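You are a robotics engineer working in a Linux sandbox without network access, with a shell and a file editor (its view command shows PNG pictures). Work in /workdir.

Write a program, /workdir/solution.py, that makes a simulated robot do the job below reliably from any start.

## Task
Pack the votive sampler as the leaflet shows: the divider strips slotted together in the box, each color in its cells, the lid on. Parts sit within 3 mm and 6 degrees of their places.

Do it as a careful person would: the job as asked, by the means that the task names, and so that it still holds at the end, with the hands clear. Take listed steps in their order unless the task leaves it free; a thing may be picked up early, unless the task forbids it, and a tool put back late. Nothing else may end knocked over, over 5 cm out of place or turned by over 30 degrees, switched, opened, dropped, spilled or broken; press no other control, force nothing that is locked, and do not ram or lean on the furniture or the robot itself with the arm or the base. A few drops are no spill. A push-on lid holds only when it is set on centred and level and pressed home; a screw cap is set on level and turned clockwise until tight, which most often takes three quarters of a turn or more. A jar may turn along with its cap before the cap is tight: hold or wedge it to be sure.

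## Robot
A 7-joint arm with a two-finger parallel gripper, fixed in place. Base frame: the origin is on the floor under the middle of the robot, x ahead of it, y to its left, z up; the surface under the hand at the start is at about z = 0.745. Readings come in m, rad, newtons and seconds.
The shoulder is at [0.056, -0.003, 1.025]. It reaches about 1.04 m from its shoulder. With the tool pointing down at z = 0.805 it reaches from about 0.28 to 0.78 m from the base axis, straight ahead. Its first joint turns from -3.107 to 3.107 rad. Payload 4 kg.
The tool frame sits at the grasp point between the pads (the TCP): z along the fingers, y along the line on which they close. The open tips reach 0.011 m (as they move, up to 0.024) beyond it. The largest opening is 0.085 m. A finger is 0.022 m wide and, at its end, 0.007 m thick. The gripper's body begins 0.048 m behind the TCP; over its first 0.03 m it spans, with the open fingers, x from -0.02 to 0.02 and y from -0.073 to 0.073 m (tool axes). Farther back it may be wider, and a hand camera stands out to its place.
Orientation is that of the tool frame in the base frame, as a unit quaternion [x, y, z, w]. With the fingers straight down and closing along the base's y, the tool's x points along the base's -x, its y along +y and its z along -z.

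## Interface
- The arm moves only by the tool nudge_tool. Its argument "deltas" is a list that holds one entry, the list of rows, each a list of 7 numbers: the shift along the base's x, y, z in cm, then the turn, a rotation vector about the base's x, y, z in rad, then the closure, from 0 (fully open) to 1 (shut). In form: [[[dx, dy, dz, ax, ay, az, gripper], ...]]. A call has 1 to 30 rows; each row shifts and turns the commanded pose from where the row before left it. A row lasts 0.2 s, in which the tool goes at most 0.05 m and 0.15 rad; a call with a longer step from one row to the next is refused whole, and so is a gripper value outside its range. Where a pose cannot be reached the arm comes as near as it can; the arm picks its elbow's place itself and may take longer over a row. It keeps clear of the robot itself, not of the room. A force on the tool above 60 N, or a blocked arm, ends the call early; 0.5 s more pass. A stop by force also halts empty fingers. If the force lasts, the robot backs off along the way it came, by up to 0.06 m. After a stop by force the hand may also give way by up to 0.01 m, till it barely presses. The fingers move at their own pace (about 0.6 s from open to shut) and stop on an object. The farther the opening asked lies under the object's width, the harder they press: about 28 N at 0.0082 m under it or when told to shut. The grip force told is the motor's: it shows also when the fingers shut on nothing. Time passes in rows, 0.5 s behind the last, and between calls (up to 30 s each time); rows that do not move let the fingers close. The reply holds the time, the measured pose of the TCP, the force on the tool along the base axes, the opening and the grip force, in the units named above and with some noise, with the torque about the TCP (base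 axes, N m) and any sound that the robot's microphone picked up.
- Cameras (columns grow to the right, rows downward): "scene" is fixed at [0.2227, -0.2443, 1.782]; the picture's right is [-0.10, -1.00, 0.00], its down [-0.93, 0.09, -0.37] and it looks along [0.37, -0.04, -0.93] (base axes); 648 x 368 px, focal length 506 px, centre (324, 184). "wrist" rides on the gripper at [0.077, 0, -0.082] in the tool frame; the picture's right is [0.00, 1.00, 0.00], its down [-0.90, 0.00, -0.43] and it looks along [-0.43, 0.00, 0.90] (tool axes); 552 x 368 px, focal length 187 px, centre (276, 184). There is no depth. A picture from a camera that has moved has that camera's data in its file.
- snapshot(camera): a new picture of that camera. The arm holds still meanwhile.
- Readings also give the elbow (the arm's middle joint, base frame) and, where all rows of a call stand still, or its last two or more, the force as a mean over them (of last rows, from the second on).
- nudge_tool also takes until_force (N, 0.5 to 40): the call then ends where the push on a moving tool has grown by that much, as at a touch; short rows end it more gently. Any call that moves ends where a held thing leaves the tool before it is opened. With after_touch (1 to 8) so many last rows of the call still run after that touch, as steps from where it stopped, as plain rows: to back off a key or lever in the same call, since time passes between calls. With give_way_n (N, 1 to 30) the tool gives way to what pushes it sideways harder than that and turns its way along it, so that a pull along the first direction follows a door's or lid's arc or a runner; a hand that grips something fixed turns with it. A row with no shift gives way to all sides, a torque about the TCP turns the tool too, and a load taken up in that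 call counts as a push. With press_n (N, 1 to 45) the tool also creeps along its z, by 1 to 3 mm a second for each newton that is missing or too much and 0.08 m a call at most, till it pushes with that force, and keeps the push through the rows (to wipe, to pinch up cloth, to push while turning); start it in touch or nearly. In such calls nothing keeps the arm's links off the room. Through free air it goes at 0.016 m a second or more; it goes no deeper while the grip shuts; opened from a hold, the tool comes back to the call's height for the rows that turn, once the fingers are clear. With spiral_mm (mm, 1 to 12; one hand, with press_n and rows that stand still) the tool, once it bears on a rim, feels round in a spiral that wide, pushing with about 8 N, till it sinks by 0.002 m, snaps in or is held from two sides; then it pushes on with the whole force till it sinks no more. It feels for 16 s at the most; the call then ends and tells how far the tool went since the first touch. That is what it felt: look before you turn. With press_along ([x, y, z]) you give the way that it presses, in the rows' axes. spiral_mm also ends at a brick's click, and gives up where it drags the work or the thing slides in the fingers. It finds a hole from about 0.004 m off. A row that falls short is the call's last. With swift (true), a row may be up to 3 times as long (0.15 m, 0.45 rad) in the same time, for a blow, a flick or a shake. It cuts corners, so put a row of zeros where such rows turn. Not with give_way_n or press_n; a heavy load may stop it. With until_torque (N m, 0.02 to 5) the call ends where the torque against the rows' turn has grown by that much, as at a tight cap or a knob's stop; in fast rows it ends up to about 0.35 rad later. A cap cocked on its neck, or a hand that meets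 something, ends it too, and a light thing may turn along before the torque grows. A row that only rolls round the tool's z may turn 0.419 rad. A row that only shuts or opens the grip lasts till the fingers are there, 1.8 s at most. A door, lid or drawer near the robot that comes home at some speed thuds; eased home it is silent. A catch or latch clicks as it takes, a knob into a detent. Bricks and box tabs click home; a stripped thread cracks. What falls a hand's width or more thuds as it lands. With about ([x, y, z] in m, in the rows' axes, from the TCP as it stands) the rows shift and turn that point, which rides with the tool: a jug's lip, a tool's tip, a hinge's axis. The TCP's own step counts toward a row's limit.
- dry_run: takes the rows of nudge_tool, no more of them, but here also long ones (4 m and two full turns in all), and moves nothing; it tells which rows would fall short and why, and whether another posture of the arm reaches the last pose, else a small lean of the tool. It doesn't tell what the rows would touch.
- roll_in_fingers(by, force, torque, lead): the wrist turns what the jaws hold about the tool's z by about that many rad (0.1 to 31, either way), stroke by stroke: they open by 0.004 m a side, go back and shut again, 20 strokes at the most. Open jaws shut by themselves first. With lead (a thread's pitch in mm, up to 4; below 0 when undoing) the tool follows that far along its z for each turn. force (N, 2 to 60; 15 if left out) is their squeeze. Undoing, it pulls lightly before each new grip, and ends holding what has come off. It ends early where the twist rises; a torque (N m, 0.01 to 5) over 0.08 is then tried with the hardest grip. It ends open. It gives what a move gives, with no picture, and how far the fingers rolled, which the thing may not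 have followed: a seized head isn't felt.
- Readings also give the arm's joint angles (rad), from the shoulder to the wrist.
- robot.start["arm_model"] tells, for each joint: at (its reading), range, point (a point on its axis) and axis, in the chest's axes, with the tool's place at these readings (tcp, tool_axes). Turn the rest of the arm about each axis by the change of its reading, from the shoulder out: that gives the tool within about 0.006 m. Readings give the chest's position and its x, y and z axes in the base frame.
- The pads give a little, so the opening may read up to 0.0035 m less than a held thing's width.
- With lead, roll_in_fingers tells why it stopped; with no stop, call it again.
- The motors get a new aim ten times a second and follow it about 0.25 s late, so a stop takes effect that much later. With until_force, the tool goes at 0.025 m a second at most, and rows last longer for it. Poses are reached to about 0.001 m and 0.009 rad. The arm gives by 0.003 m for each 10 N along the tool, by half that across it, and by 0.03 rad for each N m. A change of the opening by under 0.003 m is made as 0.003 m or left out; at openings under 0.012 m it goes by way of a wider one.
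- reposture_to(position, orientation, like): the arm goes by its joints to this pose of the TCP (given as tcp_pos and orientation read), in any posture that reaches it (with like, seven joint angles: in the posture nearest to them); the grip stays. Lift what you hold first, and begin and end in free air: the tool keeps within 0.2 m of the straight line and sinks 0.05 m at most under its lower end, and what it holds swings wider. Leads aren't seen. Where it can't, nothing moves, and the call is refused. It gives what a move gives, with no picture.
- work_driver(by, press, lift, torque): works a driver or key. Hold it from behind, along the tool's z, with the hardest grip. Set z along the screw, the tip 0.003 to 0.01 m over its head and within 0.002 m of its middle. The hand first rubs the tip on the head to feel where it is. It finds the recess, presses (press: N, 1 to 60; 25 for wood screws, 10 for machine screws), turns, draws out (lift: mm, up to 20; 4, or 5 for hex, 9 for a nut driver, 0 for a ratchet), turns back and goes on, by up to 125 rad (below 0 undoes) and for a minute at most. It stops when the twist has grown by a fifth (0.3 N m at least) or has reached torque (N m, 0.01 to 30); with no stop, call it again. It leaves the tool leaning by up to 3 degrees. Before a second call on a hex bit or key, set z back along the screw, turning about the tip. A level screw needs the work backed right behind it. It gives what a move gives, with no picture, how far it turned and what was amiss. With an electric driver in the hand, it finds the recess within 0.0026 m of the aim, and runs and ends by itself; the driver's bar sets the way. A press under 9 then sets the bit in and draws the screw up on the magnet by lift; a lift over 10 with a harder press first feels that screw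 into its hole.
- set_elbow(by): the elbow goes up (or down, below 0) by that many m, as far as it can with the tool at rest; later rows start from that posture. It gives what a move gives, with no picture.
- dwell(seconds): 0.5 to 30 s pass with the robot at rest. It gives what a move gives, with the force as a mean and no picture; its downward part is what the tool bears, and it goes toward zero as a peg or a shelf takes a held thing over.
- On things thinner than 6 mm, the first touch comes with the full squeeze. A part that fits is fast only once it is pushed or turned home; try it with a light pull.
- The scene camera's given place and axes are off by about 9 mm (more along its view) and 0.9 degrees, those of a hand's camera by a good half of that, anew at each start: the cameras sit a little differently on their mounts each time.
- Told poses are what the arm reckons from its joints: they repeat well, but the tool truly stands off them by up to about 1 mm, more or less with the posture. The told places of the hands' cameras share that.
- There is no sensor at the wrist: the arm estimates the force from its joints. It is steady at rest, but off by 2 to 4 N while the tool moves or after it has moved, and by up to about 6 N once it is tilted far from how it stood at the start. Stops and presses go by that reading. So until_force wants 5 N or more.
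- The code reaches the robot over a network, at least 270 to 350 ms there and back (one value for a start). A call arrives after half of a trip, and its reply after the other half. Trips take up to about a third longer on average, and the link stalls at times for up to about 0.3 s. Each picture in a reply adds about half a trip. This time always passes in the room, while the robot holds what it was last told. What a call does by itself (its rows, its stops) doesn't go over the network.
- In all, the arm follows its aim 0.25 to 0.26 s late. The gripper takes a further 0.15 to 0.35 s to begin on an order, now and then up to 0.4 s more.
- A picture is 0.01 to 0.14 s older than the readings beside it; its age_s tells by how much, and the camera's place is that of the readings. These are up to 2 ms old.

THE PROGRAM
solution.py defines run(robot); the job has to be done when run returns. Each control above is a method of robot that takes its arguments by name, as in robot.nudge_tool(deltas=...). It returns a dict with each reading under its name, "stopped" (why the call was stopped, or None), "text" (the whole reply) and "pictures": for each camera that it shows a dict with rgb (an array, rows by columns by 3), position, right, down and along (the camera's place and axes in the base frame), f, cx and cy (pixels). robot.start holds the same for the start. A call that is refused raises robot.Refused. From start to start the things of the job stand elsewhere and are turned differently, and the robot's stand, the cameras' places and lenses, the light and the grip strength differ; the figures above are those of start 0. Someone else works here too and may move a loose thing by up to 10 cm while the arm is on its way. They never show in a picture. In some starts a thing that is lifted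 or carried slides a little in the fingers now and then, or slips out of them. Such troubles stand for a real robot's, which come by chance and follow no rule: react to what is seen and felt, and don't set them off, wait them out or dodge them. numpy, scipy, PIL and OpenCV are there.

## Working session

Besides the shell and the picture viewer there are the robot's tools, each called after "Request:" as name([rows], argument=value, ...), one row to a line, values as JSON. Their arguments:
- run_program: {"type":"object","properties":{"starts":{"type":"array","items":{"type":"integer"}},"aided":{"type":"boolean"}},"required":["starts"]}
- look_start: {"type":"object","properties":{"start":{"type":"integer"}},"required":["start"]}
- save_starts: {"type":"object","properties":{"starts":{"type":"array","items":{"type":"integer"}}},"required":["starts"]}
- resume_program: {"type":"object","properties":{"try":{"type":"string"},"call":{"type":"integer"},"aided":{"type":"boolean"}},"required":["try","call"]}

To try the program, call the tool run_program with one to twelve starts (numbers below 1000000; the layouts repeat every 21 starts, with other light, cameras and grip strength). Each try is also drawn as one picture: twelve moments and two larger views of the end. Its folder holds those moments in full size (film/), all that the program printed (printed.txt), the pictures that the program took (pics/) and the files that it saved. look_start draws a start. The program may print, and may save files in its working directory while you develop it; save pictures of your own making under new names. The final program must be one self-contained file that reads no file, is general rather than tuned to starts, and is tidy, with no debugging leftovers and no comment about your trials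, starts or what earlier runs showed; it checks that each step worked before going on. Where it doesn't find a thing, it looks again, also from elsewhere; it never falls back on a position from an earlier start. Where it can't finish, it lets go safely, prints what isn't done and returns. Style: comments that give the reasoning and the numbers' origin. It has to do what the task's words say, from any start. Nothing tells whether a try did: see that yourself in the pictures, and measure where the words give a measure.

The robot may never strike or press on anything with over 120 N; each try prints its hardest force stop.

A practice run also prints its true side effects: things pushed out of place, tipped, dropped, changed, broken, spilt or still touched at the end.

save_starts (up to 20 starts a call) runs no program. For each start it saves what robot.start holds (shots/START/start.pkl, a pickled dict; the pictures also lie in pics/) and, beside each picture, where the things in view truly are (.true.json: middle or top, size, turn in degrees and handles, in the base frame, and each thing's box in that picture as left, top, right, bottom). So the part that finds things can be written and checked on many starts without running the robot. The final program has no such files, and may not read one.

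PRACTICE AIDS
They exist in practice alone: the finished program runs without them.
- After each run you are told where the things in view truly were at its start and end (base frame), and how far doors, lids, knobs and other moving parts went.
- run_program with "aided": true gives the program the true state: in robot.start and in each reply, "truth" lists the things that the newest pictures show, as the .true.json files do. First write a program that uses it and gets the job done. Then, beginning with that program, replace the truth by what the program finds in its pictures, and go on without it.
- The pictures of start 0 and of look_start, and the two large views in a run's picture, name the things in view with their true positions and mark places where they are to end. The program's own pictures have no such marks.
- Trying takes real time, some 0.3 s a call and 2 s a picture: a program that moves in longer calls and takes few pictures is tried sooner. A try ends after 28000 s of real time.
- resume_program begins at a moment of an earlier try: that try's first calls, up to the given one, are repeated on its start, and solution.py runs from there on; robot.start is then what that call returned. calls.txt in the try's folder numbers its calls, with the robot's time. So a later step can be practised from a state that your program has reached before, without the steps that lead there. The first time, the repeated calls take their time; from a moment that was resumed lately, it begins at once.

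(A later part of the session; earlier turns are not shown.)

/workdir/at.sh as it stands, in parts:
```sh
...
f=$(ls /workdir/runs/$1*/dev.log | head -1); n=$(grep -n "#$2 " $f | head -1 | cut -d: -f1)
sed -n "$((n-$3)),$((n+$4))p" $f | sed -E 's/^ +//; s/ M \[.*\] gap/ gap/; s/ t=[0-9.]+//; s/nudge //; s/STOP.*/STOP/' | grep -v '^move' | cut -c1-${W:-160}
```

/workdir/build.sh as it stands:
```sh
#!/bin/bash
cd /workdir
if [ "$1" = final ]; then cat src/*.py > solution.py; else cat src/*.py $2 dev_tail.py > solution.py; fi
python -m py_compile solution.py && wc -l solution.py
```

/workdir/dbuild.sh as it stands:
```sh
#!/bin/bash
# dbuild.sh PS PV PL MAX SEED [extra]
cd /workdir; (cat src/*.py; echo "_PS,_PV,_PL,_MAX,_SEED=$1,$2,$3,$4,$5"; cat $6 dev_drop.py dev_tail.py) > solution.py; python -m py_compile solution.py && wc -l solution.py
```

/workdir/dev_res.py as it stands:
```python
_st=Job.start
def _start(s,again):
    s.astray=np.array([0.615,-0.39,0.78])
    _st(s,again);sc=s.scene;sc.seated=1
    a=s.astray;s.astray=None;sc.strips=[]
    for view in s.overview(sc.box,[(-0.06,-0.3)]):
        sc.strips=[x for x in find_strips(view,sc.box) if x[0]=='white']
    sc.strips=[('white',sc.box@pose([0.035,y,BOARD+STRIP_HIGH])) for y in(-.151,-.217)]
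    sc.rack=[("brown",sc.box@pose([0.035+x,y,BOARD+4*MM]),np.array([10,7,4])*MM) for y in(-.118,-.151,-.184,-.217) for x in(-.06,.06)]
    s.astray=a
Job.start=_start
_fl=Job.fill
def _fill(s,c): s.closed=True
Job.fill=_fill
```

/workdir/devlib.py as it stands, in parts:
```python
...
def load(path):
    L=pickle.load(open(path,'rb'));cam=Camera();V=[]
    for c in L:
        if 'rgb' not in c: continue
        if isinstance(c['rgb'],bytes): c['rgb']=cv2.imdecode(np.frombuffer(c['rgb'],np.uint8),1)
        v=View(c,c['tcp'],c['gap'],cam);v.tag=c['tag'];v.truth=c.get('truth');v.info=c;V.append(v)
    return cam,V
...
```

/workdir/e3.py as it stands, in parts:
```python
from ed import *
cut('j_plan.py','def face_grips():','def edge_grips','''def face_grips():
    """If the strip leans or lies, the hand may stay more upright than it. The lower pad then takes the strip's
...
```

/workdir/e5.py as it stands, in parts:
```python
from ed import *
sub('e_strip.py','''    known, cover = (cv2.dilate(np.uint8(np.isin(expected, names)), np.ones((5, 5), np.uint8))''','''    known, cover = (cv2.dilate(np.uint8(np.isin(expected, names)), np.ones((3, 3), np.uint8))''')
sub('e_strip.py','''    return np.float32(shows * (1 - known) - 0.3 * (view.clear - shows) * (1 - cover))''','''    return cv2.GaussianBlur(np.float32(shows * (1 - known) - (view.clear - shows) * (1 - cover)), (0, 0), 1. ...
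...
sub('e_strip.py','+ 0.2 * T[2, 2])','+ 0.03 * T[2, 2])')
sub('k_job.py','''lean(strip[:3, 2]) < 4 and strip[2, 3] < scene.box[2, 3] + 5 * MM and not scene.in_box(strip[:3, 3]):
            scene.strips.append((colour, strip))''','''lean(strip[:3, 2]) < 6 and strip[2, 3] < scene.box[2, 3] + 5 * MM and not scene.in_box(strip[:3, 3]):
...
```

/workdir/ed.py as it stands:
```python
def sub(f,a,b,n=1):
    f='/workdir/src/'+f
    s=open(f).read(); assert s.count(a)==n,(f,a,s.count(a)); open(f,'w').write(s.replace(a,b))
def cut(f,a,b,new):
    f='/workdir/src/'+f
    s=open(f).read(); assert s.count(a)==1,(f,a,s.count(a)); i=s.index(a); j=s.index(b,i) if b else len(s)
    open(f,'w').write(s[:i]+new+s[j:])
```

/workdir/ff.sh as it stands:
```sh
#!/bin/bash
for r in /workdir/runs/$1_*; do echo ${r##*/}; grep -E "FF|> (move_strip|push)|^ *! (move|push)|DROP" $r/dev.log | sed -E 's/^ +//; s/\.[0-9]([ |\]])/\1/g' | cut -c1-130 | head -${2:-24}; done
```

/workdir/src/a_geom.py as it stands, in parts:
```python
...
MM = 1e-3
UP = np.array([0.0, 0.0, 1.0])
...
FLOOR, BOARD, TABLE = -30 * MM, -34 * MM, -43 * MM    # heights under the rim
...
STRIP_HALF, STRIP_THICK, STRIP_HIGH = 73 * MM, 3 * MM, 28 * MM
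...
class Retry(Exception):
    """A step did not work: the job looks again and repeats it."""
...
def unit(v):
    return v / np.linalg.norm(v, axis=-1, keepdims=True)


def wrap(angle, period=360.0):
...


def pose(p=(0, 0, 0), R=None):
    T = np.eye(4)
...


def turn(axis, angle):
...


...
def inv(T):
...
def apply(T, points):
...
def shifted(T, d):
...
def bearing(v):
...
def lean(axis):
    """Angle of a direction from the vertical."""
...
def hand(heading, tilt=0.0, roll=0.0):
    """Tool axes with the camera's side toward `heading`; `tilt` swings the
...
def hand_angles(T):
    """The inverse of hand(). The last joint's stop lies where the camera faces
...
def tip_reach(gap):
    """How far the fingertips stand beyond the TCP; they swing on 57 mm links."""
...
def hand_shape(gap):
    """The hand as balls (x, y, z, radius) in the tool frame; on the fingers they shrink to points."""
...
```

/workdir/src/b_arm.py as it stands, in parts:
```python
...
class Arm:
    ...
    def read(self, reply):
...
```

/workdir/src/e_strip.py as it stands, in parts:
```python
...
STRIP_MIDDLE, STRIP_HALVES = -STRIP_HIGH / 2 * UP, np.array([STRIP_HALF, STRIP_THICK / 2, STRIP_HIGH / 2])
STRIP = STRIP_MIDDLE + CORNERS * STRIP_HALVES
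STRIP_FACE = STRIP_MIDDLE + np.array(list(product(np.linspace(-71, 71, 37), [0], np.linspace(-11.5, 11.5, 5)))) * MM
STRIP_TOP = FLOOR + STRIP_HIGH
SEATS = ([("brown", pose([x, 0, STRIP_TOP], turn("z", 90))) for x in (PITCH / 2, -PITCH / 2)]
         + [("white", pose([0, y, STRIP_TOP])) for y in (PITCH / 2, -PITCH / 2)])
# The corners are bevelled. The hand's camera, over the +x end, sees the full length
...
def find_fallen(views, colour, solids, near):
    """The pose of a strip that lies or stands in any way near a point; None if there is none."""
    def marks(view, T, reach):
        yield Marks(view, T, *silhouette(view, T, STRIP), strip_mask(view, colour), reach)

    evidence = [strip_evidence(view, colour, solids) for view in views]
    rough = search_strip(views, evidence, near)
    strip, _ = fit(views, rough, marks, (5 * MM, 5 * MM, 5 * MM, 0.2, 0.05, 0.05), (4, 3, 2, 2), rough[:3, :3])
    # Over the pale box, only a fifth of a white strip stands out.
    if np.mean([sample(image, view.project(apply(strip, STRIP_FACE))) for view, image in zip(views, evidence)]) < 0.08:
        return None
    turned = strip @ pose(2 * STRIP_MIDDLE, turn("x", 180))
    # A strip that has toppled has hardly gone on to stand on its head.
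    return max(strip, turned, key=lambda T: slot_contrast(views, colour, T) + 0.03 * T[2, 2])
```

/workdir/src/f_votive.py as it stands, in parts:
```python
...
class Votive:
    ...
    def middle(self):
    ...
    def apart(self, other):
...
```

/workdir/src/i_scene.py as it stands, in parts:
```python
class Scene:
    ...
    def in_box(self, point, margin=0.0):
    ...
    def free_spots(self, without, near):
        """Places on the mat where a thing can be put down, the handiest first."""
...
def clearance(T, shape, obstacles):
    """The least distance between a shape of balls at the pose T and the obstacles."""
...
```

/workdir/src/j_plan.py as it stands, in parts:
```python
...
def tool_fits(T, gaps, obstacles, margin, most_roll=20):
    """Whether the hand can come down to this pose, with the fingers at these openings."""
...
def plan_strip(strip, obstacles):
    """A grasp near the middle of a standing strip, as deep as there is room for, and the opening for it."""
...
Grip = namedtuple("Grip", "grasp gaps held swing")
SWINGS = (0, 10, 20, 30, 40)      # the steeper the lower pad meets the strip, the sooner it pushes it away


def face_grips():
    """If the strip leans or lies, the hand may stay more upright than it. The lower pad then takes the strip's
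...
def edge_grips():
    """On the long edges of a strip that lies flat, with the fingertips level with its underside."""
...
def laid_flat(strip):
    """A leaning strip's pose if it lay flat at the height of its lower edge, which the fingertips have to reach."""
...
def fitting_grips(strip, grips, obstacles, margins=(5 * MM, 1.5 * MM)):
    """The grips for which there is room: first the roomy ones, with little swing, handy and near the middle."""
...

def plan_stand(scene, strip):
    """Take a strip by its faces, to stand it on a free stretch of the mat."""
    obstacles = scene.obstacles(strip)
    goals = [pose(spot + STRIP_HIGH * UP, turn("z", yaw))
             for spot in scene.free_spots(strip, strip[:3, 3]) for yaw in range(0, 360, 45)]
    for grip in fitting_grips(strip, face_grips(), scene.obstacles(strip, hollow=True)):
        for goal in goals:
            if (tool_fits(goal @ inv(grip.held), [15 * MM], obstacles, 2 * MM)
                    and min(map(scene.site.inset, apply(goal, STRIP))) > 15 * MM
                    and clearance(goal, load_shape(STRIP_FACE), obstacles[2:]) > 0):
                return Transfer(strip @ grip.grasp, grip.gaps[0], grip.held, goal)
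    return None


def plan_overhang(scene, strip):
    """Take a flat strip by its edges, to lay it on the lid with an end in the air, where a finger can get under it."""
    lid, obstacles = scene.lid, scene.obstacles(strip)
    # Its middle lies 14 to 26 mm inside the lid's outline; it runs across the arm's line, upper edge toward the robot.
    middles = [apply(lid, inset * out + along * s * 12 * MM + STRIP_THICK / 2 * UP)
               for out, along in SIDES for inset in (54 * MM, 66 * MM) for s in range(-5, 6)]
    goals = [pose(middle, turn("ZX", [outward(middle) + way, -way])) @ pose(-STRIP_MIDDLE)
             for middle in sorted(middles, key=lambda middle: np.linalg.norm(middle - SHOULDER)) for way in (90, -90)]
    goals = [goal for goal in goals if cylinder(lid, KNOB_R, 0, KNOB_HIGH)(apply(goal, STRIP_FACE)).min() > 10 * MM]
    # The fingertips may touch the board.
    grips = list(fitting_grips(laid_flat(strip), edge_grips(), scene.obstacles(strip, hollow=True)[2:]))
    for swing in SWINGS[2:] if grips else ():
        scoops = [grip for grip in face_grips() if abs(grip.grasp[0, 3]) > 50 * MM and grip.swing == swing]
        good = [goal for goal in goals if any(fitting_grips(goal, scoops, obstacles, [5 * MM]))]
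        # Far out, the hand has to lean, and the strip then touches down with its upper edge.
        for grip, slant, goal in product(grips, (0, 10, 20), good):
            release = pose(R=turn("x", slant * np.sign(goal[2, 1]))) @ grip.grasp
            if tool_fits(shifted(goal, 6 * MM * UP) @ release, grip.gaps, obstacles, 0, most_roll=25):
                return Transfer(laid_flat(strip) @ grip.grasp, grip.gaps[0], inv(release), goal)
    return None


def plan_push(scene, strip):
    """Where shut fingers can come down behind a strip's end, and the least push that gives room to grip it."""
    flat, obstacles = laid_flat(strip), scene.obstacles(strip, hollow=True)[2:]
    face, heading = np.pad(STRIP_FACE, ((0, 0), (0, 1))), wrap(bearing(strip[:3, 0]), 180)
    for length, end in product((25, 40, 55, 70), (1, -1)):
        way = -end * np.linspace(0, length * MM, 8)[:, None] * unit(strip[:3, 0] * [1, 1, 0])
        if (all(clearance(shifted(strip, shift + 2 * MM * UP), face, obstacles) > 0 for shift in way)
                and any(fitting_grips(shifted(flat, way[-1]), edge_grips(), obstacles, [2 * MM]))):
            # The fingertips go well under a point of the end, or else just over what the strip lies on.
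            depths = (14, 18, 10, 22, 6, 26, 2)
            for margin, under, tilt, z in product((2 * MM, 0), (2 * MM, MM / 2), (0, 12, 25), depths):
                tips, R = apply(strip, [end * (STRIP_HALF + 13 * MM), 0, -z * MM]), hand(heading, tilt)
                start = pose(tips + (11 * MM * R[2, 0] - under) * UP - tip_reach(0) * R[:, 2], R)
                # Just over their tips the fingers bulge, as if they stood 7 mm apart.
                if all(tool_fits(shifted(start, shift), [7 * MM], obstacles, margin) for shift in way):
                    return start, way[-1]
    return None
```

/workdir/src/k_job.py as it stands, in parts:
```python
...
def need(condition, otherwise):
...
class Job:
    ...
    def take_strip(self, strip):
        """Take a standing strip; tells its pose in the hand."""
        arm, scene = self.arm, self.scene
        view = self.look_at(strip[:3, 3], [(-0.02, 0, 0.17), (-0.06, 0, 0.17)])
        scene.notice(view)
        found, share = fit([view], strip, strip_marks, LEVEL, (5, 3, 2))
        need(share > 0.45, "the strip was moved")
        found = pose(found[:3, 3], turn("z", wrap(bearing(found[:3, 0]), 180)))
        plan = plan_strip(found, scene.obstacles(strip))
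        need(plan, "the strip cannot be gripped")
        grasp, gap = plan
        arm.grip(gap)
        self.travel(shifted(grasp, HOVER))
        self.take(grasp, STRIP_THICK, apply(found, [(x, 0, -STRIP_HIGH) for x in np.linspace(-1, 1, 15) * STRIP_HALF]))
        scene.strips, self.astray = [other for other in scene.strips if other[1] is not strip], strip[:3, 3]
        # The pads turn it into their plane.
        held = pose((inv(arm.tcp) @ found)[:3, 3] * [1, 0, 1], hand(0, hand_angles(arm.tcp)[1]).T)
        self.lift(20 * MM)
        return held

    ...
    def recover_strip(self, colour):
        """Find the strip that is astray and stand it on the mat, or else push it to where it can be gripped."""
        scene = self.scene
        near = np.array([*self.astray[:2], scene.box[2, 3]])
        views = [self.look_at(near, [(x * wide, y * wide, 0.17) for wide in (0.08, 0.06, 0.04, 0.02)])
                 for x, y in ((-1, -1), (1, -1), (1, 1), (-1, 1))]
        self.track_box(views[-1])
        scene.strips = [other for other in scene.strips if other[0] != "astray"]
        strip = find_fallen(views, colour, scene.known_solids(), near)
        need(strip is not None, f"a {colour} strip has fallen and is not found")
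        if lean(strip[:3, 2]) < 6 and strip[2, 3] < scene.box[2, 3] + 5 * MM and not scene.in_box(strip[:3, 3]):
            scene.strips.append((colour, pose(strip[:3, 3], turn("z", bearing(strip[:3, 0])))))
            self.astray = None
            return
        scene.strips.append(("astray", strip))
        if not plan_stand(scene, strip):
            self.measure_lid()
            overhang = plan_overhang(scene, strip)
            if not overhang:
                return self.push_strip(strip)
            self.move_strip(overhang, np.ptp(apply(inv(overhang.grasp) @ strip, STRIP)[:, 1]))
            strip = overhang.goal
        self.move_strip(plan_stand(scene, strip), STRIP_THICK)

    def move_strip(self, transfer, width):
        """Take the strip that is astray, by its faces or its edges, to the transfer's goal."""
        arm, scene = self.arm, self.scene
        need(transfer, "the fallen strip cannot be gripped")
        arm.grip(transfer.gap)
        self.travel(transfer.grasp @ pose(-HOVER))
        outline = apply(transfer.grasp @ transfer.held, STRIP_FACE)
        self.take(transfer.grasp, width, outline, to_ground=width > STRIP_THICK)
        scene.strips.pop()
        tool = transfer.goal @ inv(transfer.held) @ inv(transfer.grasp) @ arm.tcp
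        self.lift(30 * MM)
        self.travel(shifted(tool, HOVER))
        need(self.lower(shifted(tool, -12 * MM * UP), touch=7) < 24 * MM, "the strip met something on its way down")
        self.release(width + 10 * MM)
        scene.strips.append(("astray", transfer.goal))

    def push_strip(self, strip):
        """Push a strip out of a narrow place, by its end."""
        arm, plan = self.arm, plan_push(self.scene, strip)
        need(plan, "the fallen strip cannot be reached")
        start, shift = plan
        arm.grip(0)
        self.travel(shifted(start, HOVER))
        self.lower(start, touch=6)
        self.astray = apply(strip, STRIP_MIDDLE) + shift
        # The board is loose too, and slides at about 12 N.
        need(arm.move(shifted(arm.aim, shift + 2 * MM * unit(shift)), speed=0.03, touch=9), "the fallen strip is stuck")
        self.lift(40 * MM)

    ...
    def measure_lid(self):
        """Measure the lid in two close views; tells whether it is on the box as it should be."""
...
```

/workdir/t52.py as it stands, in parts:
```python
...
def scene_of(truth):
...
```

```bash
cd /workdir && cp -r src src_v8 && python - <<'E'
from ed import sub,cut
cut('j_plan.py','def plan_push(scene, strip):',None,'''def pushers(strip, back, play):
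    """Poses of the shut fingers just behind a strip's end, which they overlap by `play`, sideways and downward.
    `back` is the level direction out of that end."""
    corners, shape = apply(strip, STRIP), hand_shape(0.0)[:, :3]
    heading, x = wrap(bearing(back), 180), np.sign(strip[:3, 0] @ back) * STRIP_HALF
    # The fingers are 14 mm thick together, and 22 mm wide.
    for tilt, (spin, half), z, side in product((0, 12, 25), ((0, 7), (90, 11), (-90, 11)), (14, 8, 20, 2, 26), (0, 1, -1)):
        R = hand(heading, tilt) @ turn("z", spin)
        tips = apply(strip, [x, 0, -z * MM]) + side * (half * MM - play) * np.cross(UP, back)
        T = pose(tips - tip_reach(0) * R[:, 2], R)
        T = shifted(T, (tips[2] - play - apply(T, shape)[:, 2].min()) * UP)
        points = apply(T, shape)
        inside = (corners @ back).max() - (points[points[:, 2] < corners[:, 2].max() + 7 * MM] @ back).min()
        yield shifted(T, (inside + PUSH_RUN) * back)


def plan_push(scene, strip):
    """Where the fingers can come down behind a strip's end, and the least push that gives room to grip it."""
    obstacles = scene.obstacles(strip, hollow=True)
    face, ways = np.pad(STRIP_FACE, ((0, 0), (0, 1))), []
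    for length, back in product((25, 40, 55, 70), np.outer((1, -1), unit(strip[:3, 0] * [1, 1, 0]))):
        way = -np.linspace(length * MM, 0, 8)[:, None] * back
        moved = shifted(strip, way[0])
        # It may brush along what it leans on.
        if (all(clearance(shifted(strip, shift + 2 * MM * UP), face, obstacles[2:]) > -1.5 * MM for shift in way)
                and (any(fitting_grips(laid_flat(moved), edge_grips(), obstacles[2:], [2 * MM]))
                     or any(fitting_grips(moved, face_grips(), obstacles, [2 * MM])))):
            ways.append((back, way))
    for play, (back, way) in product((3 * MM, 2 * MM, MM / 2), ways):
        for start in pushers(strip, back, play):
            # Just over their tips the fingers bulge, as if they stood 7 mm apart. The tips may touch the mat.
            if (all(tool_fits(shifted(start, shift), [7 * MM], obstacles[2:], play - MM / 2, 30) for shift in way)
                    and clearance(start, hand_shape(0.0), obstacles[:2]) > -MM):
                return start, way[0]
    return None

''')
sub('j_plan.py','''SWINGS = (0, 10, 20, 30, 40)      # the steeper the lower pad meets the strip, the sooner it pushes it away
''','''SWINGS = (0, 10, 20, 30, 40)      # the steeper the lower pad meets the strip, the sooner it pushes it away
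PUSH_RUN = 4 * MM                 # how far behind a strip's end the fingers come down to push it
''')
sub('k_job.py','shift + 2 * MM * unit(shift)','shift + PUSH_RUN * unit(shift)')
E
cat > t71.py <<'E'
from t52 import *
def layouts():
  seen=set()
  for f in sorted(glob.glob('shots/*/pics/*scene*.true.json')):
    d=json.load(open(f));d=d if isinstance(d,list) else d.get('things',d)
    if not any('sampler box' in t['name'] for t in d):continue
    sc=scene_of(d)
    if sc.lid is None or len(sc.strips)<4 or tuple(sc.box[:2,3].round(2)) in seen:continue
    seen.add(tuple(sc.box[:2,3].round(2)));yield d
L=list(layouts())
C=dict(a=((1,3),35,-163,-22.5,-43),b=((1,3),35,-205,-22.5,43),c=((1,3),35,-160,-20,0),d=((1,3),35,-142,-20,0),e=((1,2,3),35,-139,-22.5,43),
f=((1,3),35,-161,-21,-30),g=((1,3),35,-184,-24.5,90),h=((1,3),35,-172,-26,63),i=((1,2,3),35,-88,-22.5,-43),j=((1,2,3),35,-84,-20,0),k=((1,2,3),37,-91,-30,-80),l=((1,2,3),35,-131,-24.5,90),m=((1,3),35,-163,-22.5,137))
def case(d,name):
    keep,x,y,z,roll=C[name]
    sc=scene_of(d);sc.strips.sort(key=lambda s:-s[1][1,3]);sc.strips=[sc.strips[k] for k in keep]
    strip=sc.box@pose(np.array([x,y,z])*MM,turn('x',roll))@pose(-STRIP_MIDDLE);sc.strips.append(('astray',strip));return sc,strip
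if __name__=='__main__':
 for d in L[int(sys.argv[1])::2]:
  out=[];T=0
  for name in sys.argv[2] if len(sys.argv)>2 else C:
    sc,strip=case(d,name)
    t0=time.time();r='S' if plan_stand(sc,strip) else 'O' if plan_overhang(sc,strip) else None
    if not r:
        p=plan_push(sc,strip)
        if p is None:r='NONE'
        else:
            s2=shifted(strip,p[1]);sc.strips[-1]=('astray',s2)
            r='P%d/%d'%(p[1][0]*1e3,hand_angles(p[0])[0])+('S' if plan_stand(sc,s2) else 'O' if plan_overhang(sc,s2) else 'NONE')
    out.append(name+':'+r);T=max(T,time.time()-t0)
  print(scene_of(d).box[:2,3],*out,'%.0fs'%T,flush=True)
E
(timeout 550 python t71.py 0 & timeout 550 python t71.py 1; wait) 2>&1 | grep -v -i gimbal
```

```text
[ 0.58 -0.26] a:P-25/-89O b:P-70/-89S c:O d:O e:P-25/-89O f:O g:O h:P-25/0O i:S j:S k:P-70/0O l:P-25/0O m:P-25/-89O 9s
[ 0.58 -0.11] a:P-25/-89O b:P-25/-89O c:O d:O e:P-25/-89O f:O g:O h:P-25/0O i:P25/0S j:S k:P25/-89O l:P-25/0O m:P-25/-89O 15s
[ 0.63 -0.16] a:P-25/-89O b:P-25/-89O c:O d:O e:P-25/-89O f:O g:O h:P-25/0O i:S j:S k:P-70/0O l:P-25/0O m:P-25/-90O 7s
[ 0.63 -0.11] a:P-25/-89O b:P-25/-89O c:O d:O e:P-25/-89O f:O g:O h:P-25/0O i:S j:S k:P-70/0O l:P-25/0O m:P-25/-89O 8s
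[ 0.58 -0.16] a:P-25/-89O b:P-25/-89O c:O d:O e:P-25/-89O f:O g:O h:P-25/0O i:S j:S k:P25/-89O l:P-25/0O m:P-25/-89O 8s
[ 0.63 -0.06] a:P-25/-89O b:P-25/-89O c:O d:O e:P-25/-89O f:O g:O h:P-25/0O i:S j:S k:P-70/-90O l:P-25/0O m:P-25/-89O 9s
[ 0.58 -0.21] a:P-25/-90O b:P-25/-89O c:O d:O e:P-25/-89O f:O g:O h:P-25/0O i:S j:S k:P40/-90O l:P-25/0O m:P-25/-89O 9s
[ 0.63 -0.21] a:P-25/-90O b:P-25/-90O c:O d:O e:P-25/-89O f:O g:O h:P-25/0O i:S j:S k:P-70/0O l:P-25/0O m:P-25/-90O 7s
[0.58 0.09] a:P-25/-89O b:P-25/-89O c:O d:O e:P-25/-89O f:O g:O h:P25/0O i:S j:S k:P-70/-89O l:P25/0O m:P-25/-89O 10s
```

```bash
cd /workdir && python - <<'E'
from ed import sub,cut
sub('e_strip.py','''STRIP_TOP = FLOOR + STRIP_HIGH
''','''STRIP_TOP = FLOOR + STRIP_HIGH
UPEND = pose(2 * STRIP_MIDDLE, turn("x", 180))      # turns a strip upside down where it is
''')
sub('e_strip.py','''    turned = strip @ pose(2 * STRIP_MIDDLE, turn("x", 180))
''','')
sub('e_strip.py','max(strip, turned, key','max(strip, strip @ UPEND, key')
sub('j_plan.py','''PUSH_RUN = 4 * MM ''','''STEEP = 55                        # a strip that leans less than this stands up when its edges are squeezed
PUSH_RUN = 4 * MM ''')
cut('j_plan.py','def plan_stand(scene, strip):','    for grip in fitting_grips(strip, face_grips()','''def fitting_edge_grips(strip, obstacles):
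    """Those of a strip that lies flat enough. The fingertips may touch the table or the board."""
    return list(fitting_grips(laid_flat(strip), edge_grips(), obstacles[2:])) if lean(strip[:3, 2]) > STEEP else []


def plan_stand(scene, strip, slant=0):
    """Take a strip by its faces, to stand it on a free stretch of the mat; with a `slant`, it will fall flat there."""
    obstacles = scene.obstacles(strip)
    goals = [pose(spot + STRIP_HIGH * UP, turn("ZX", [yaw, slant]))
             for spot in scene.free_spots(strip, strip[:3, 3]) for yaw in range(0, 360, 45)]
''')
sub('j_plan.py','''    # The fingertips may touch the board.
    grips = list(fitting_grips(laid_flat(strip), edge_grips(), scene.obstacles(strip, hollow=True)[2:]))
''','''    grips = fitting_edge_grips(strip, scene.obstacles(strip, hollow=True))
''')
sub('j_plan.py','''                and (any(fitting_grips(laid_flat(moved), edge_grips(), obstacles[2:], [2 * MM]))
                     or any(fitting_grips(moved, face_grips(), obstacles, [2 * MM])))):''',
'''                and (fitting_edge_grips(moved, obstacles) or any(fitting_grips(moved, face_grips(), obstacles)))):''')
sub('j_plan.py','''    for tilt, (spin, half), z, side in product((0, 12, 25), ((0, 7), (90, 11), (-90, 11)), (14, 8, 20, 2, 26), (0, 1, -1)):
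''','''    faces = ((0, 7 * MM), (90, 11 * MM), (-90, 11 * MM))
    for tilt, (spin, half), z, side in product((0, 12, 25), faces, (14, 8, 20, 2, 26), (0, 1, -1)):
''')
sub('j_plan.py','(half * MM - play)','(half - play)')
cut('k_job.py','''        if lean(strip[:3, 2]) < 6 and strip[2, 3]''','    def move_strip','''        standing = pose(strip[:3, 3], turn("z", wrap(bearing(strip[:3, 0]), 180)))
        if (lean(strip[:3, 2]) < 6 and strip[2, 3] < scene.box[2, 3] + 5 * MM and not scene.in_box(strip[:3, 3])
                and plan_strip(standing, scene.obstacles())):
            scene.strips.append((colour, standing))
            self.astray = None
            return
        # The hand cannot turn it by half a turn: one that is on its head is first laid flat.
        strip, slant = (strip @ UPEND, 18) if lean(strip[:3, 2]) > 180 - STEEP else (strip, 0)
        scene.strips.append(("astray", strip))
        if not plan_stand(scene, strip, slant):
            overhang = None
            if fitting_edge_grips(strip, scene.obstacles(strip, hollow=True)):
                self.measure_lid()
                overhang = plan_overhang(scene, strip)
            if not overhang:
                return self.push_strip(strip)
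            self.move_strip(overhang, np.ptp(apply(inv(overhang.grasp) @ strip, STRIP)[:, 1]))
            strip = overhang.goal
        self.move_strip(plan_stand(scene, strip, slant), STRIP_THICK)

''')
sub('k_job.py','''        plan = plan_strip(found, scene.obstacles(strip))
        need(plan, "the strip cannot be gripped")
        grasp, gap = plan
''','''        plan, others = plan_strip(found, scene.obstacles(strip)), [s for s in scene.strips if s[1] is not strip]
        if not plan:
            scene.strips, self.astray = others, strip[:3, 3]
            raise Retry("the strip is hemmed in")
        grasp, gap = plan
''')
sub('k_job.py','''scene.strips, self.astray = [other for other in scene.strips if other[1] is not strip], strip[:3, 3]''','scene.strips, self.astray = others, strip[:3, 3]')
s=open('t71.py').read()
s=s.replace("""    t0=time.time();r='S' if plan_stand(sc,strip)""","""    sl=0
    if lean(strip[:3,2])>125: strip=strip@UPEND;sl=18;sc.strips[-1]=('astray',strip)
    t0=time.time();r='S' if plan_stand(sc,strip,sl)""").replace("plan_stand(sc,s2)","plan_stand(sc,s2,sl)")
open('t71.py','w').write(s)
E
(timeout 550 python t71.py 0 & timeout 550 python t71.py 1; wait) 2>&1 | grep -v -i gimbal
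```

```text
[ 0.58 -0.26] a:P-40/-89S b:P-70/-89S c:P-40/-89S d:P-40/-89S e:P-40/-89S f:P-40/-89S g:O h:P-25/0O i:S j:S k:P-70/0O l:P-25/0O m:P-40/-89S 11s
[ 0.58 -0.11] a:P-40/-89S b:P-40/-89S c:P-40/-89S d:P-40/-89S e:P-40/-89S f:P-40/-89S g:O h:P-25/0O i:P25/0S j:S k:P25/-89O l:P-25/0O m:P-40/-89S 17s
[ 0.63 -0.16] a:P-40/-89S b:P-40/-89S c:P-40/-89S d:P-40/-89S e:P-40/-89S f:P-40/-89S g:O h:P-25/0O i:S j:S k:P-70/0O l:P-25/0O m:P-40/-90S 11s
[ 0.63 -0.11] a:P-40/-89S b:P-40/-89S c:P-40/-89S d:P-40/-89S e:P-40/-89S f:P-40/-89S g:O h:P-25/0O i:S j:S k:P-70/0O l:P-25/0O m:P-40/-89S 11s
[ 0.58 -0.16] a:P-40/-89S b:P-40/-89S c:P-40/-89S d:P-40/-89S e:P-40/-89S f:P-40/-89S g:O h:P-25/0O i:S j:S k:P25/-89O l:P-25/0O m:P-40/-89S 11s
[ 0.63 -0.06] a:P-40/-89S b:P-40/-89S c:P-40/-89S d:P-40/-89S e:P-40/-89S f:P-40/-89S g:O h:P-25/0O i:S j:S k:P25/-89O l:P-25/0O m:P-40/-89S 12s
[ 0.58 -0.21] a:P-40/-90S b:P-40/-89S c:P-40/-89S d:P-40/-89S e:P-40/-89S f:P-40/-89S g:O h:P-25/0O i:S j:S k:P25/-90O l:P-25/0O m:P-40/-89S 12s
[ 0.63 -0.21] a:P-40/-90S b:P-40/-90S c:P-40/-89S d:P-40/-89S e:P-40/-89S f:P-40/-89S g:O h:P-25/0O i:S j:S k:P-70/0O l:P-25/0O m:P-40/-90S 9s
[0.58 0.09] a:P-40/-89S b:P-40/-89S c:P-40/-89S d:P-40/-89S e:P-40/-89S f:P-40/-89S g:O h:P25/0O i:S j:S k:P-70/-89O l:P25/0O m:P-40/-89S 14s
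```

```bash
cd /workdir && ./build.sh dev dev_res.py
```

```text
2016 solution.py
```

Request:
resume_program(try="037_start216", call=75, aided=true)

```text
start 216: the program ran to its end; ended at 718 s after 263 calls; force stops 0; side effects: none; picture: runs/040_start216/film.png
truly, at the start (base frame, m): brown divider strip middle [0.615, -0.328, 0.768], turned 0.0 degrees; white divider strip middle [0.615, -0.361, 0.768], turned 0.0 degrees; brown divider strip middle [0.615, -0.394, 0.768], turned 0.0 degrees; white divider strip middle [0.615, -0.427, 0.768], turned 0.0 degrees; pink votive middle [0.427, -0.058, 0.765], turned -89.0 degrees; pink votive middle [0.615, 0.0, 0.779], turned -90.0 degrees; pink votive middle [0.635, 0.155, 0.779], turned -117.0 degrees; green votive middle [0.504, 0.148, 0.779], turned -164.0 degrees; green votive middle [0.708, -0.195, 0.779], turned 130.0 degrees; green votive middle [0.722, 0.109, 0.779], turned -95.0 degrees; purple votive middle [0.546, -0.029, 0.779], turned 75.0 degrees; purple votive middle [0.615, -0.075, 0.779], turned -90.0 degrees; purple votive middle [0.73, -0.057, 0.779], turned -55.0 degrees; window lid middle [0.527, -0.549, 0.794], turned 11.0 degrees; sampler box middle [0.58, -0.21, 0.771], turned -90.0 degrees
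truly, at the end (base frame, m): brown divider strip middle [0.603, -0.21, 0.772], turned 90.0 degrees; white divider strip middle [0.578, -0.185, 0.772], turned 0.0 degrees; brown divider strip middle [0.553, -0.21, 0.772], turned 90.0 degrees; white divider strip middle [0.577, -0.235, 0.772], turned 0.0 degrees; pink votive middle [0.427, -0.058, 0.765], turned -89.0 degrees; pink votive middle [0.635, 0.155, 0.779], turned -117.0 degrees; green votive middle [0.504, 0.148, 0.779], turned -164.0 degrees; green votive middle [0.708, -0.195, 0.779], turned 130.0 degrees; green votive middle [0.722, 0.109, 0.779], turned -95.0 degrees; purple votive middle [0.615, -0.075, 0.779], turned -90.0 degrees; window lid middle [0.527, -0.549, 0.794], turned 11.0 degrees; sampler box middle [0.578, -0.21, 0.771], turned -90.0 degrees; sampler packing board middle [0.625, -0.21, 0.754], turned -90.0 degrees; votive sampler leaflet middle [0.88, -0.21, 0.878], turned -90.0 degrees
recover_strip 108 the grip did not close on it
The sampler is packed.
```

Request:
resume_program(try="037_start216", call=126, aided=true)

```text
start 216: the program ran to its end; ended at 620 s after 177 calls; force stops 0; side effects: none; picture: runs/041_start216/film.png
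truly, at the start (base frame, m): brown divider strip middle [0.615, -0.328, 0.768], turned 0.0 degrees; white divider strip middle [0.615, -0.361, 0.768], turned 0.0 degrees; brown divider strip middle [0.615, -0.394, 0.768], turned 0.0 degrees; white divider strip middle [0.615, -0.427, 0.768], turned 0.0 degrees; pink votive middle [0.427, -0.058, 0.765], turned -89.0 degrees; pink votive middle [0.615, 0.0, 0.779], turned -90.0 degrees; pink votive middle [0.635, 0.155, 0.779], turned -117.0 degrees; green votive middle [0.504, 0.148, 0.779], turned -164.0 degrees; green votive middle [0.708, -0.195, 0.779], turned 130.0 degrees; green votive middle [0.722, 0.109, 0.779], turned -95.0 degrees; purple votive middle [0.546, -0.029, 0.779], turned 75.0 degrees; purple votive middle [0.615, -0.075, 0.779], turned -90.0 degrees; purple votive middle [0.73, -0.057, 0.779], turned -55.0 degrees; window lid middle [0.527, -0.549, 0.794], turned 11.0 degrees; sampler box middle [0.58, -0.21, 0.771], turned -90.0 degrees
truly, at the end (base frame, m): brown divider strip middle [0.603, -0.21, 0.772], turned 90.0 degrees; white divider strip middle [0.578, -0.185, 0.772], turned 0.0 degrees; brown divider strip middle [0.552, -0.21, 0.772], turned 90.0 degrees; white divider strip middle [0.577, -0.235, 0.772], turned 0.0 degrees; pink votive middle [0.427, -0.058, 0.765], turned -89.0 degrees; pink votive middle [0.635, 0.155, 0.779], turned -117.0 degrees; green votive middle [0.708, -0.195, 0.779], turned 130.0 degrees; green votive middle [0.722, 0.109, 0.779], turned -95.0 degrees; purple votive middle [0.546, -0.029, 0.779], turned 75.0 degrees; purple votive middle [0.615, -0.075, 0.779], turned -90.0 degrees; window lid middle [0.527, -0.549, 0.794], turned 11.0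 degrees; sampler box middle [0.577, -0.21, 0.771], turned -90.0 degrees; sampler packing board middle [0.625, -0.21, 0.754], turned -90.0 degrees; votive sampler leaflet middle [0.88, -0.21, 0.878], turned -90.0 degrees
The sampler is packed.
```

```bash
cd /workdir && ./ff.sh 040 12; ./ff.sh 041 12
```

```text
040_start216
FF v11 brown at [35, -163, -22] yaw 0 lean 41 | off [0, 0, 1] yaw 0 tilt 45
> push_strip  T[614.6 -364.1 776.3|0.1 -0.0 -40.6]
FF v15 brown at [17, -165, -23] yaw -0 lean 49 | off [-1, -1, 2] yaw 0 tilt 59
> push_strip  T[597.5 -364.9 774.3|-0.1 0.3 -49.0]
FF v19 brown at [14, -164, -25] yaw -0 lean 59 | off [0, 0, 1] yaw 0 tilt 59
> move_strip  graspH[523.8 -374.2 777.8|-0.0 -0.3 -0.0] gap 38 toH[412.4 -537.9 838.5|39.5 -0.0 -0.0] 0.02555
! move_strip Retry('the grip did not close on it')
FF v29 brown at [14, -164, -19] yaw -0 lean 2 | off [-1, 0, 1] yaw 0 tilt 0
> push_strip  T[593.5 -373.3 783.3|-0.2 0.1 -2.2]
FF v33 brown at [-11, -163, -18] yaw -1 lean 3 | off [0, 0, 2] yaw -1 tilt 0
> move_strip  graspH[512.9 -371.8 791.4|-0.5 0.2 -2.7] gap 14 toH[523.5 90.0 789.8|-0.0 0.0 0.0] 0.003
FF v37 brown at [0, 302, -22] yaw 0 lean 4 | off [-1, 1, -2] yaw 0 tilt 1
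041_start216
FF v11 brown at [36, -159, -15] yaw -0 lean 8 | off [0, 0, 5] yaw 0 tilt 0
> push_strip  T[615.6 -367.8 786.7|-0.0 -0.0 -7.8]
FF v15 brown at [4, -160, -13] yaw 0 lean 11 | off [0, -1, 7] yaw 1 tilt 0
> move_strip  graspH[527.6 -366.0 795.9|0.5 0.2 -11.3] gap 14 toH[523.6 89.7 789.8|-0.0 0.0 0.0] 0.003
FF v19 brown at [1, 300, -22] yaw -0 lean 4 | off [0, 1, -2] yaw 0 tilt 0
```

```bash
cd /workdir && for r in 040 041; do grep -A16 "> push_strip" runs/${r}*/dev.log | sed -E 's/^ +//; s/ M \[.*\] gap/ gap/; s/ t=[0-9.]+//; s/nudge //; s/ J \[.*\]//; s/STOP.*/STOP/' | grep -E "push_strip|^#[0-9]+ [0-9]+ (6|9) " | cut -c1-150; done
```

```text
> push_strip  T[614.6 -364.1 776.3|0.1 -0.0 -40.6]
#54 4 6 H[698.5 -377.0 791.7|-89.9 0.1 11.9] F [-1.5  0.3  1.6] gap 0.0 32.6 
#55 8 9 H[655.0 -377.4 792.8|-90.0 0.1 12.3] F [ 1.8 -0.4  1.1] gap 0.0 33.0 
> push_strip  T[597.5 -364.9 774.3|-0.1 0.3 -49.0]
#75 4 6 H[681.1 -378.8 790.0|-90.3 -0.3 12.1] F [-1.   1.   2.2] gap 0.0 31.4 
#76 10 9 H[622.0 -379.4 791.1|-90.5 -0.3 12.3] F [ 2.  -1.2  0.9] gap 0.0 30.9 
> push_strip  T[593.5 -373.3 783.3|-0.2 0.1 -2.2]
#144 4 6 H[680.5 -377.9 791.2|0.0 12.0 0.0] F [-0.4  1.3  1.1] gap 0.0 29.8 
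#145 5 9 H[651.6 -378.3 791.7|-0.4 12.3 0.2] F [ 1.   1.6 -0.1] gap 0.0 29.6 
> push_strip  T[615.6 -367.8 786.7|-0.0 -0.0 -7.8]
#58 4 6 H[703.8 -377.5 794.7|-89.7 0.1 11.9] F [-0.1  0.8  2. ] gap 0.0 31.2 
#59 8 9 H[661.0 -377.3 794.6|-89.6 0.1 11.9] F [2.1 1.4 0. ] gap 0.0 31.8 
```

```bash
cd /workdir && python - <<'E'
from ed import sub,cut
cut('j_plan.py','def pushers(strip, back, play):','def plan_push','''def pushers(strip, back, play):
    """Poses of the shut fingers just behind a strip's end, which they overlap by `play`, sideways and downward.
    `back` is the level direction out of that end."""
    corners, shape = apply(strip, STRIP), hand_shape(0.0)[:, :3]
    end = np.sign(strip[:3, 0] @ back) * STRIP_HALF
    # The lowest points come first, as a leaning strip may sag on its way; of level ones, the middle.
    depths = sorted(range(2, 27, 2), key=lambda z: -z * strip[2, 2] + 0.2 * abs(z - 14))
    # The fingers are 14 mm thick together, and 22 mm wide.
    faces = ((0, 7 * MM), (90, 11 * MM), (-90, 11 * MM))
    for tilt, z, (spin, half), side in product((0, 12, 25), depths, faces, (0, 1, -1)):
        R = hand(wrap(bearing(back), 180), tilt) @ turn("z", spin)
        tips = apply(strip, [end, 0, -z * MM]) + side * (half - play) * np.cross(UP, back)
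        T = pose(tips - tip_reach(0) * R[:, 2], R)
        T = shifted(T, (tips[2] - play - apply(T, shape)[:, 2].min()) * UP)
        points = apply(T, shape)
        inside = (corners @ back).max() - (points[points[:, 2] < corners[:, 2].max() + 7 * MM] @ back).min()
        yield shifted(T, (inside + PUSH_RUN) * back)


''')
s=open('t71.py').read()
s=s.replace("r='P%d/%d'%(p[1][0]*1e3,hand_angles(p[0])[0])","r='P%d/%d/%.0f'%(p[1][0]*1e3,hand_angles(p[0])[0],(apply(p[0],hand_shape(0.)[:,:3])[:,2].min()-sc.site.board_z)*1e3)")
open('t71.py','w').write(s)
E
(timeout 550 python t71.py 0 abcfhkl & timeout 550 python t71.py 1 abcfhkl; wait) 2>&1 | grep -v -i gimbal; cat dev_drop.py
```

```text
[ 0.58 -0.26] a:P-40/-89/13S b:P-70/-89/13S c:P-40/-89/13S f:P-40/-89/13S h:P-25/0/11O k:P-70/-89/1O l:P-25/0/9O 14s
[ 0.58 -0.11] a:P-40/-89/11S b:P-40/-89/11S c:P-40/-89/11S f:P-40/-89/12S h:P-25/0/11O k:P25/-89/1O l:P-25/0/9O 26s
[ 0.63 -0.16] a:P-40/-90/11S b:P-40/-89/13S c:P-40/-89/13S f:P-40/-89/12S h:P-25/0/11O k:P-70/-89/1O l:P-25/0/9O 15s
[ 0.63 -0.11] a:P-40/-89/11S b:P-40/-89/11S c:P-40/-89/13S f:P-40/-89/12S h:P-25/0/11O k:P-70/-89/1O l:P-25/0/9O 17s
[ 0.58 -0.16] a:P-40/-89/11S b:P-40/-89/11S c:P-40/-89/13S f:P-40/-89/12S h:P-25/0/11O k:P25/-89/1O l:P-25/0/9O 17s
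[ 0.63 -0.06] a:P-40/-89/11S b:P-40/-89/11S c:P-40/-89/13S f:P-40/-89/12S h:P-25/0/11O k:P25/-89/1O l:P-25/-89/9O 16s
[ 0.58 -0.21] a:P-40/-89/11S b:P-40/-90/11S c:P-40/-89/13S f:P-40/-89/12S h:P-25/0/11O k:P25/-90/1O l:P-25/0/9O 16s
[ 0.63 -0.21] a:P-40/-90/13S b:P-40/-90/13S c:P-40/-90/13S f:P-40/-89/13S h:P-25/0/11O k:P-70/-89/1O l:P-25/0/9O 11s
[0.58 0.09] a:P-40/-89/11S b:P-40/-89/11S c:P-40/-89/11S f:P-40/-89/12S h:P25/0/10O k:P-70/-89/-0O l:P25/0/8O 16s

# ---- dev: drop things on purpose
DROP = __import__("collections").defaultdict(float,{0.003: _PS, 0.042: _PV, 0.047: _PV, 0.022: _PL})
class _Drop:
    def __init__(s,r):
        s.r=r;s.left=None;s.count={};_Drop.me=s
        s.rng=np.random.default_rng(int(abs(r.start['tcp_pos'][0])*1e4)+int(abs(r.start['tcp_pos'][1])*1e4)+_SEED)
    def __getattr__(s,k):return getattr(s.r,k)
    def nudge_tool(s,deltas,**k):
        rows=deltas[0]
        if rows[0][6]<1:s.left=None
        if s.left is None or len(rows)<s.left:
            if s.left is not None:s.left-=len(rows)
            return s.r.nudge_tool(deltas=deltas,**k)
        n,s.left=s.left,None
        o=s.r.nudge_tool(deltas=[rows[:n]],**k)
        _w('DROP');print('drop',s.w,'at',s.r.n)
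        s.r.nudge_tool(deltas=[[[0]*6+[1-(o['finger_gap']+.004)/.085]]*3])
        o=dict(s.r.nudge_tool(deltas=[[[0]*6+[1]]*2]));o['stopped']='slip';return o
_take0=Job.take
def _take(s,g,w,p,**k):
    _take0(s,g,w,p,**k);d=_Drop.me;w=round(w,3)
    if getattr(s,'_rec',0):return
    key=(w,s.scene.seated) if w==.003 else w
    if (w!=.003 or s.scene.seated>=globals().get('_FROM',0)) and d.rng.random()<DROP[w] and d.count.get(key,0)<_MAX:
        d.count[key]=d.count.get(key,0)+1;d.left=int(d.rng.integers({.003:5}.get(w,2),{.003:21 if s.scene.seated<2 else 17,.022:32}.get(w,30)));d.w=w
_take.__name__='take';Job.take=_take
_run0=run
def run(robot):_run0(_Drop(robot))

_ms=Job.move_strip
def _ms1(s,t,w):
    s._rec=1
    try:return _ms(s,t,w)
    finally:s._rec=0
_ms1.__name__='move_strip';Job.move_strip=_ms1
```

```bash
cd /workdir && cat dev_strips.py; ./dbuild.sh 1 0 0 1 77 dev_strips.py
```

```text
def _fill(s,cell):s.closed=True
Job.fill=_fill
2044 solution.py
```

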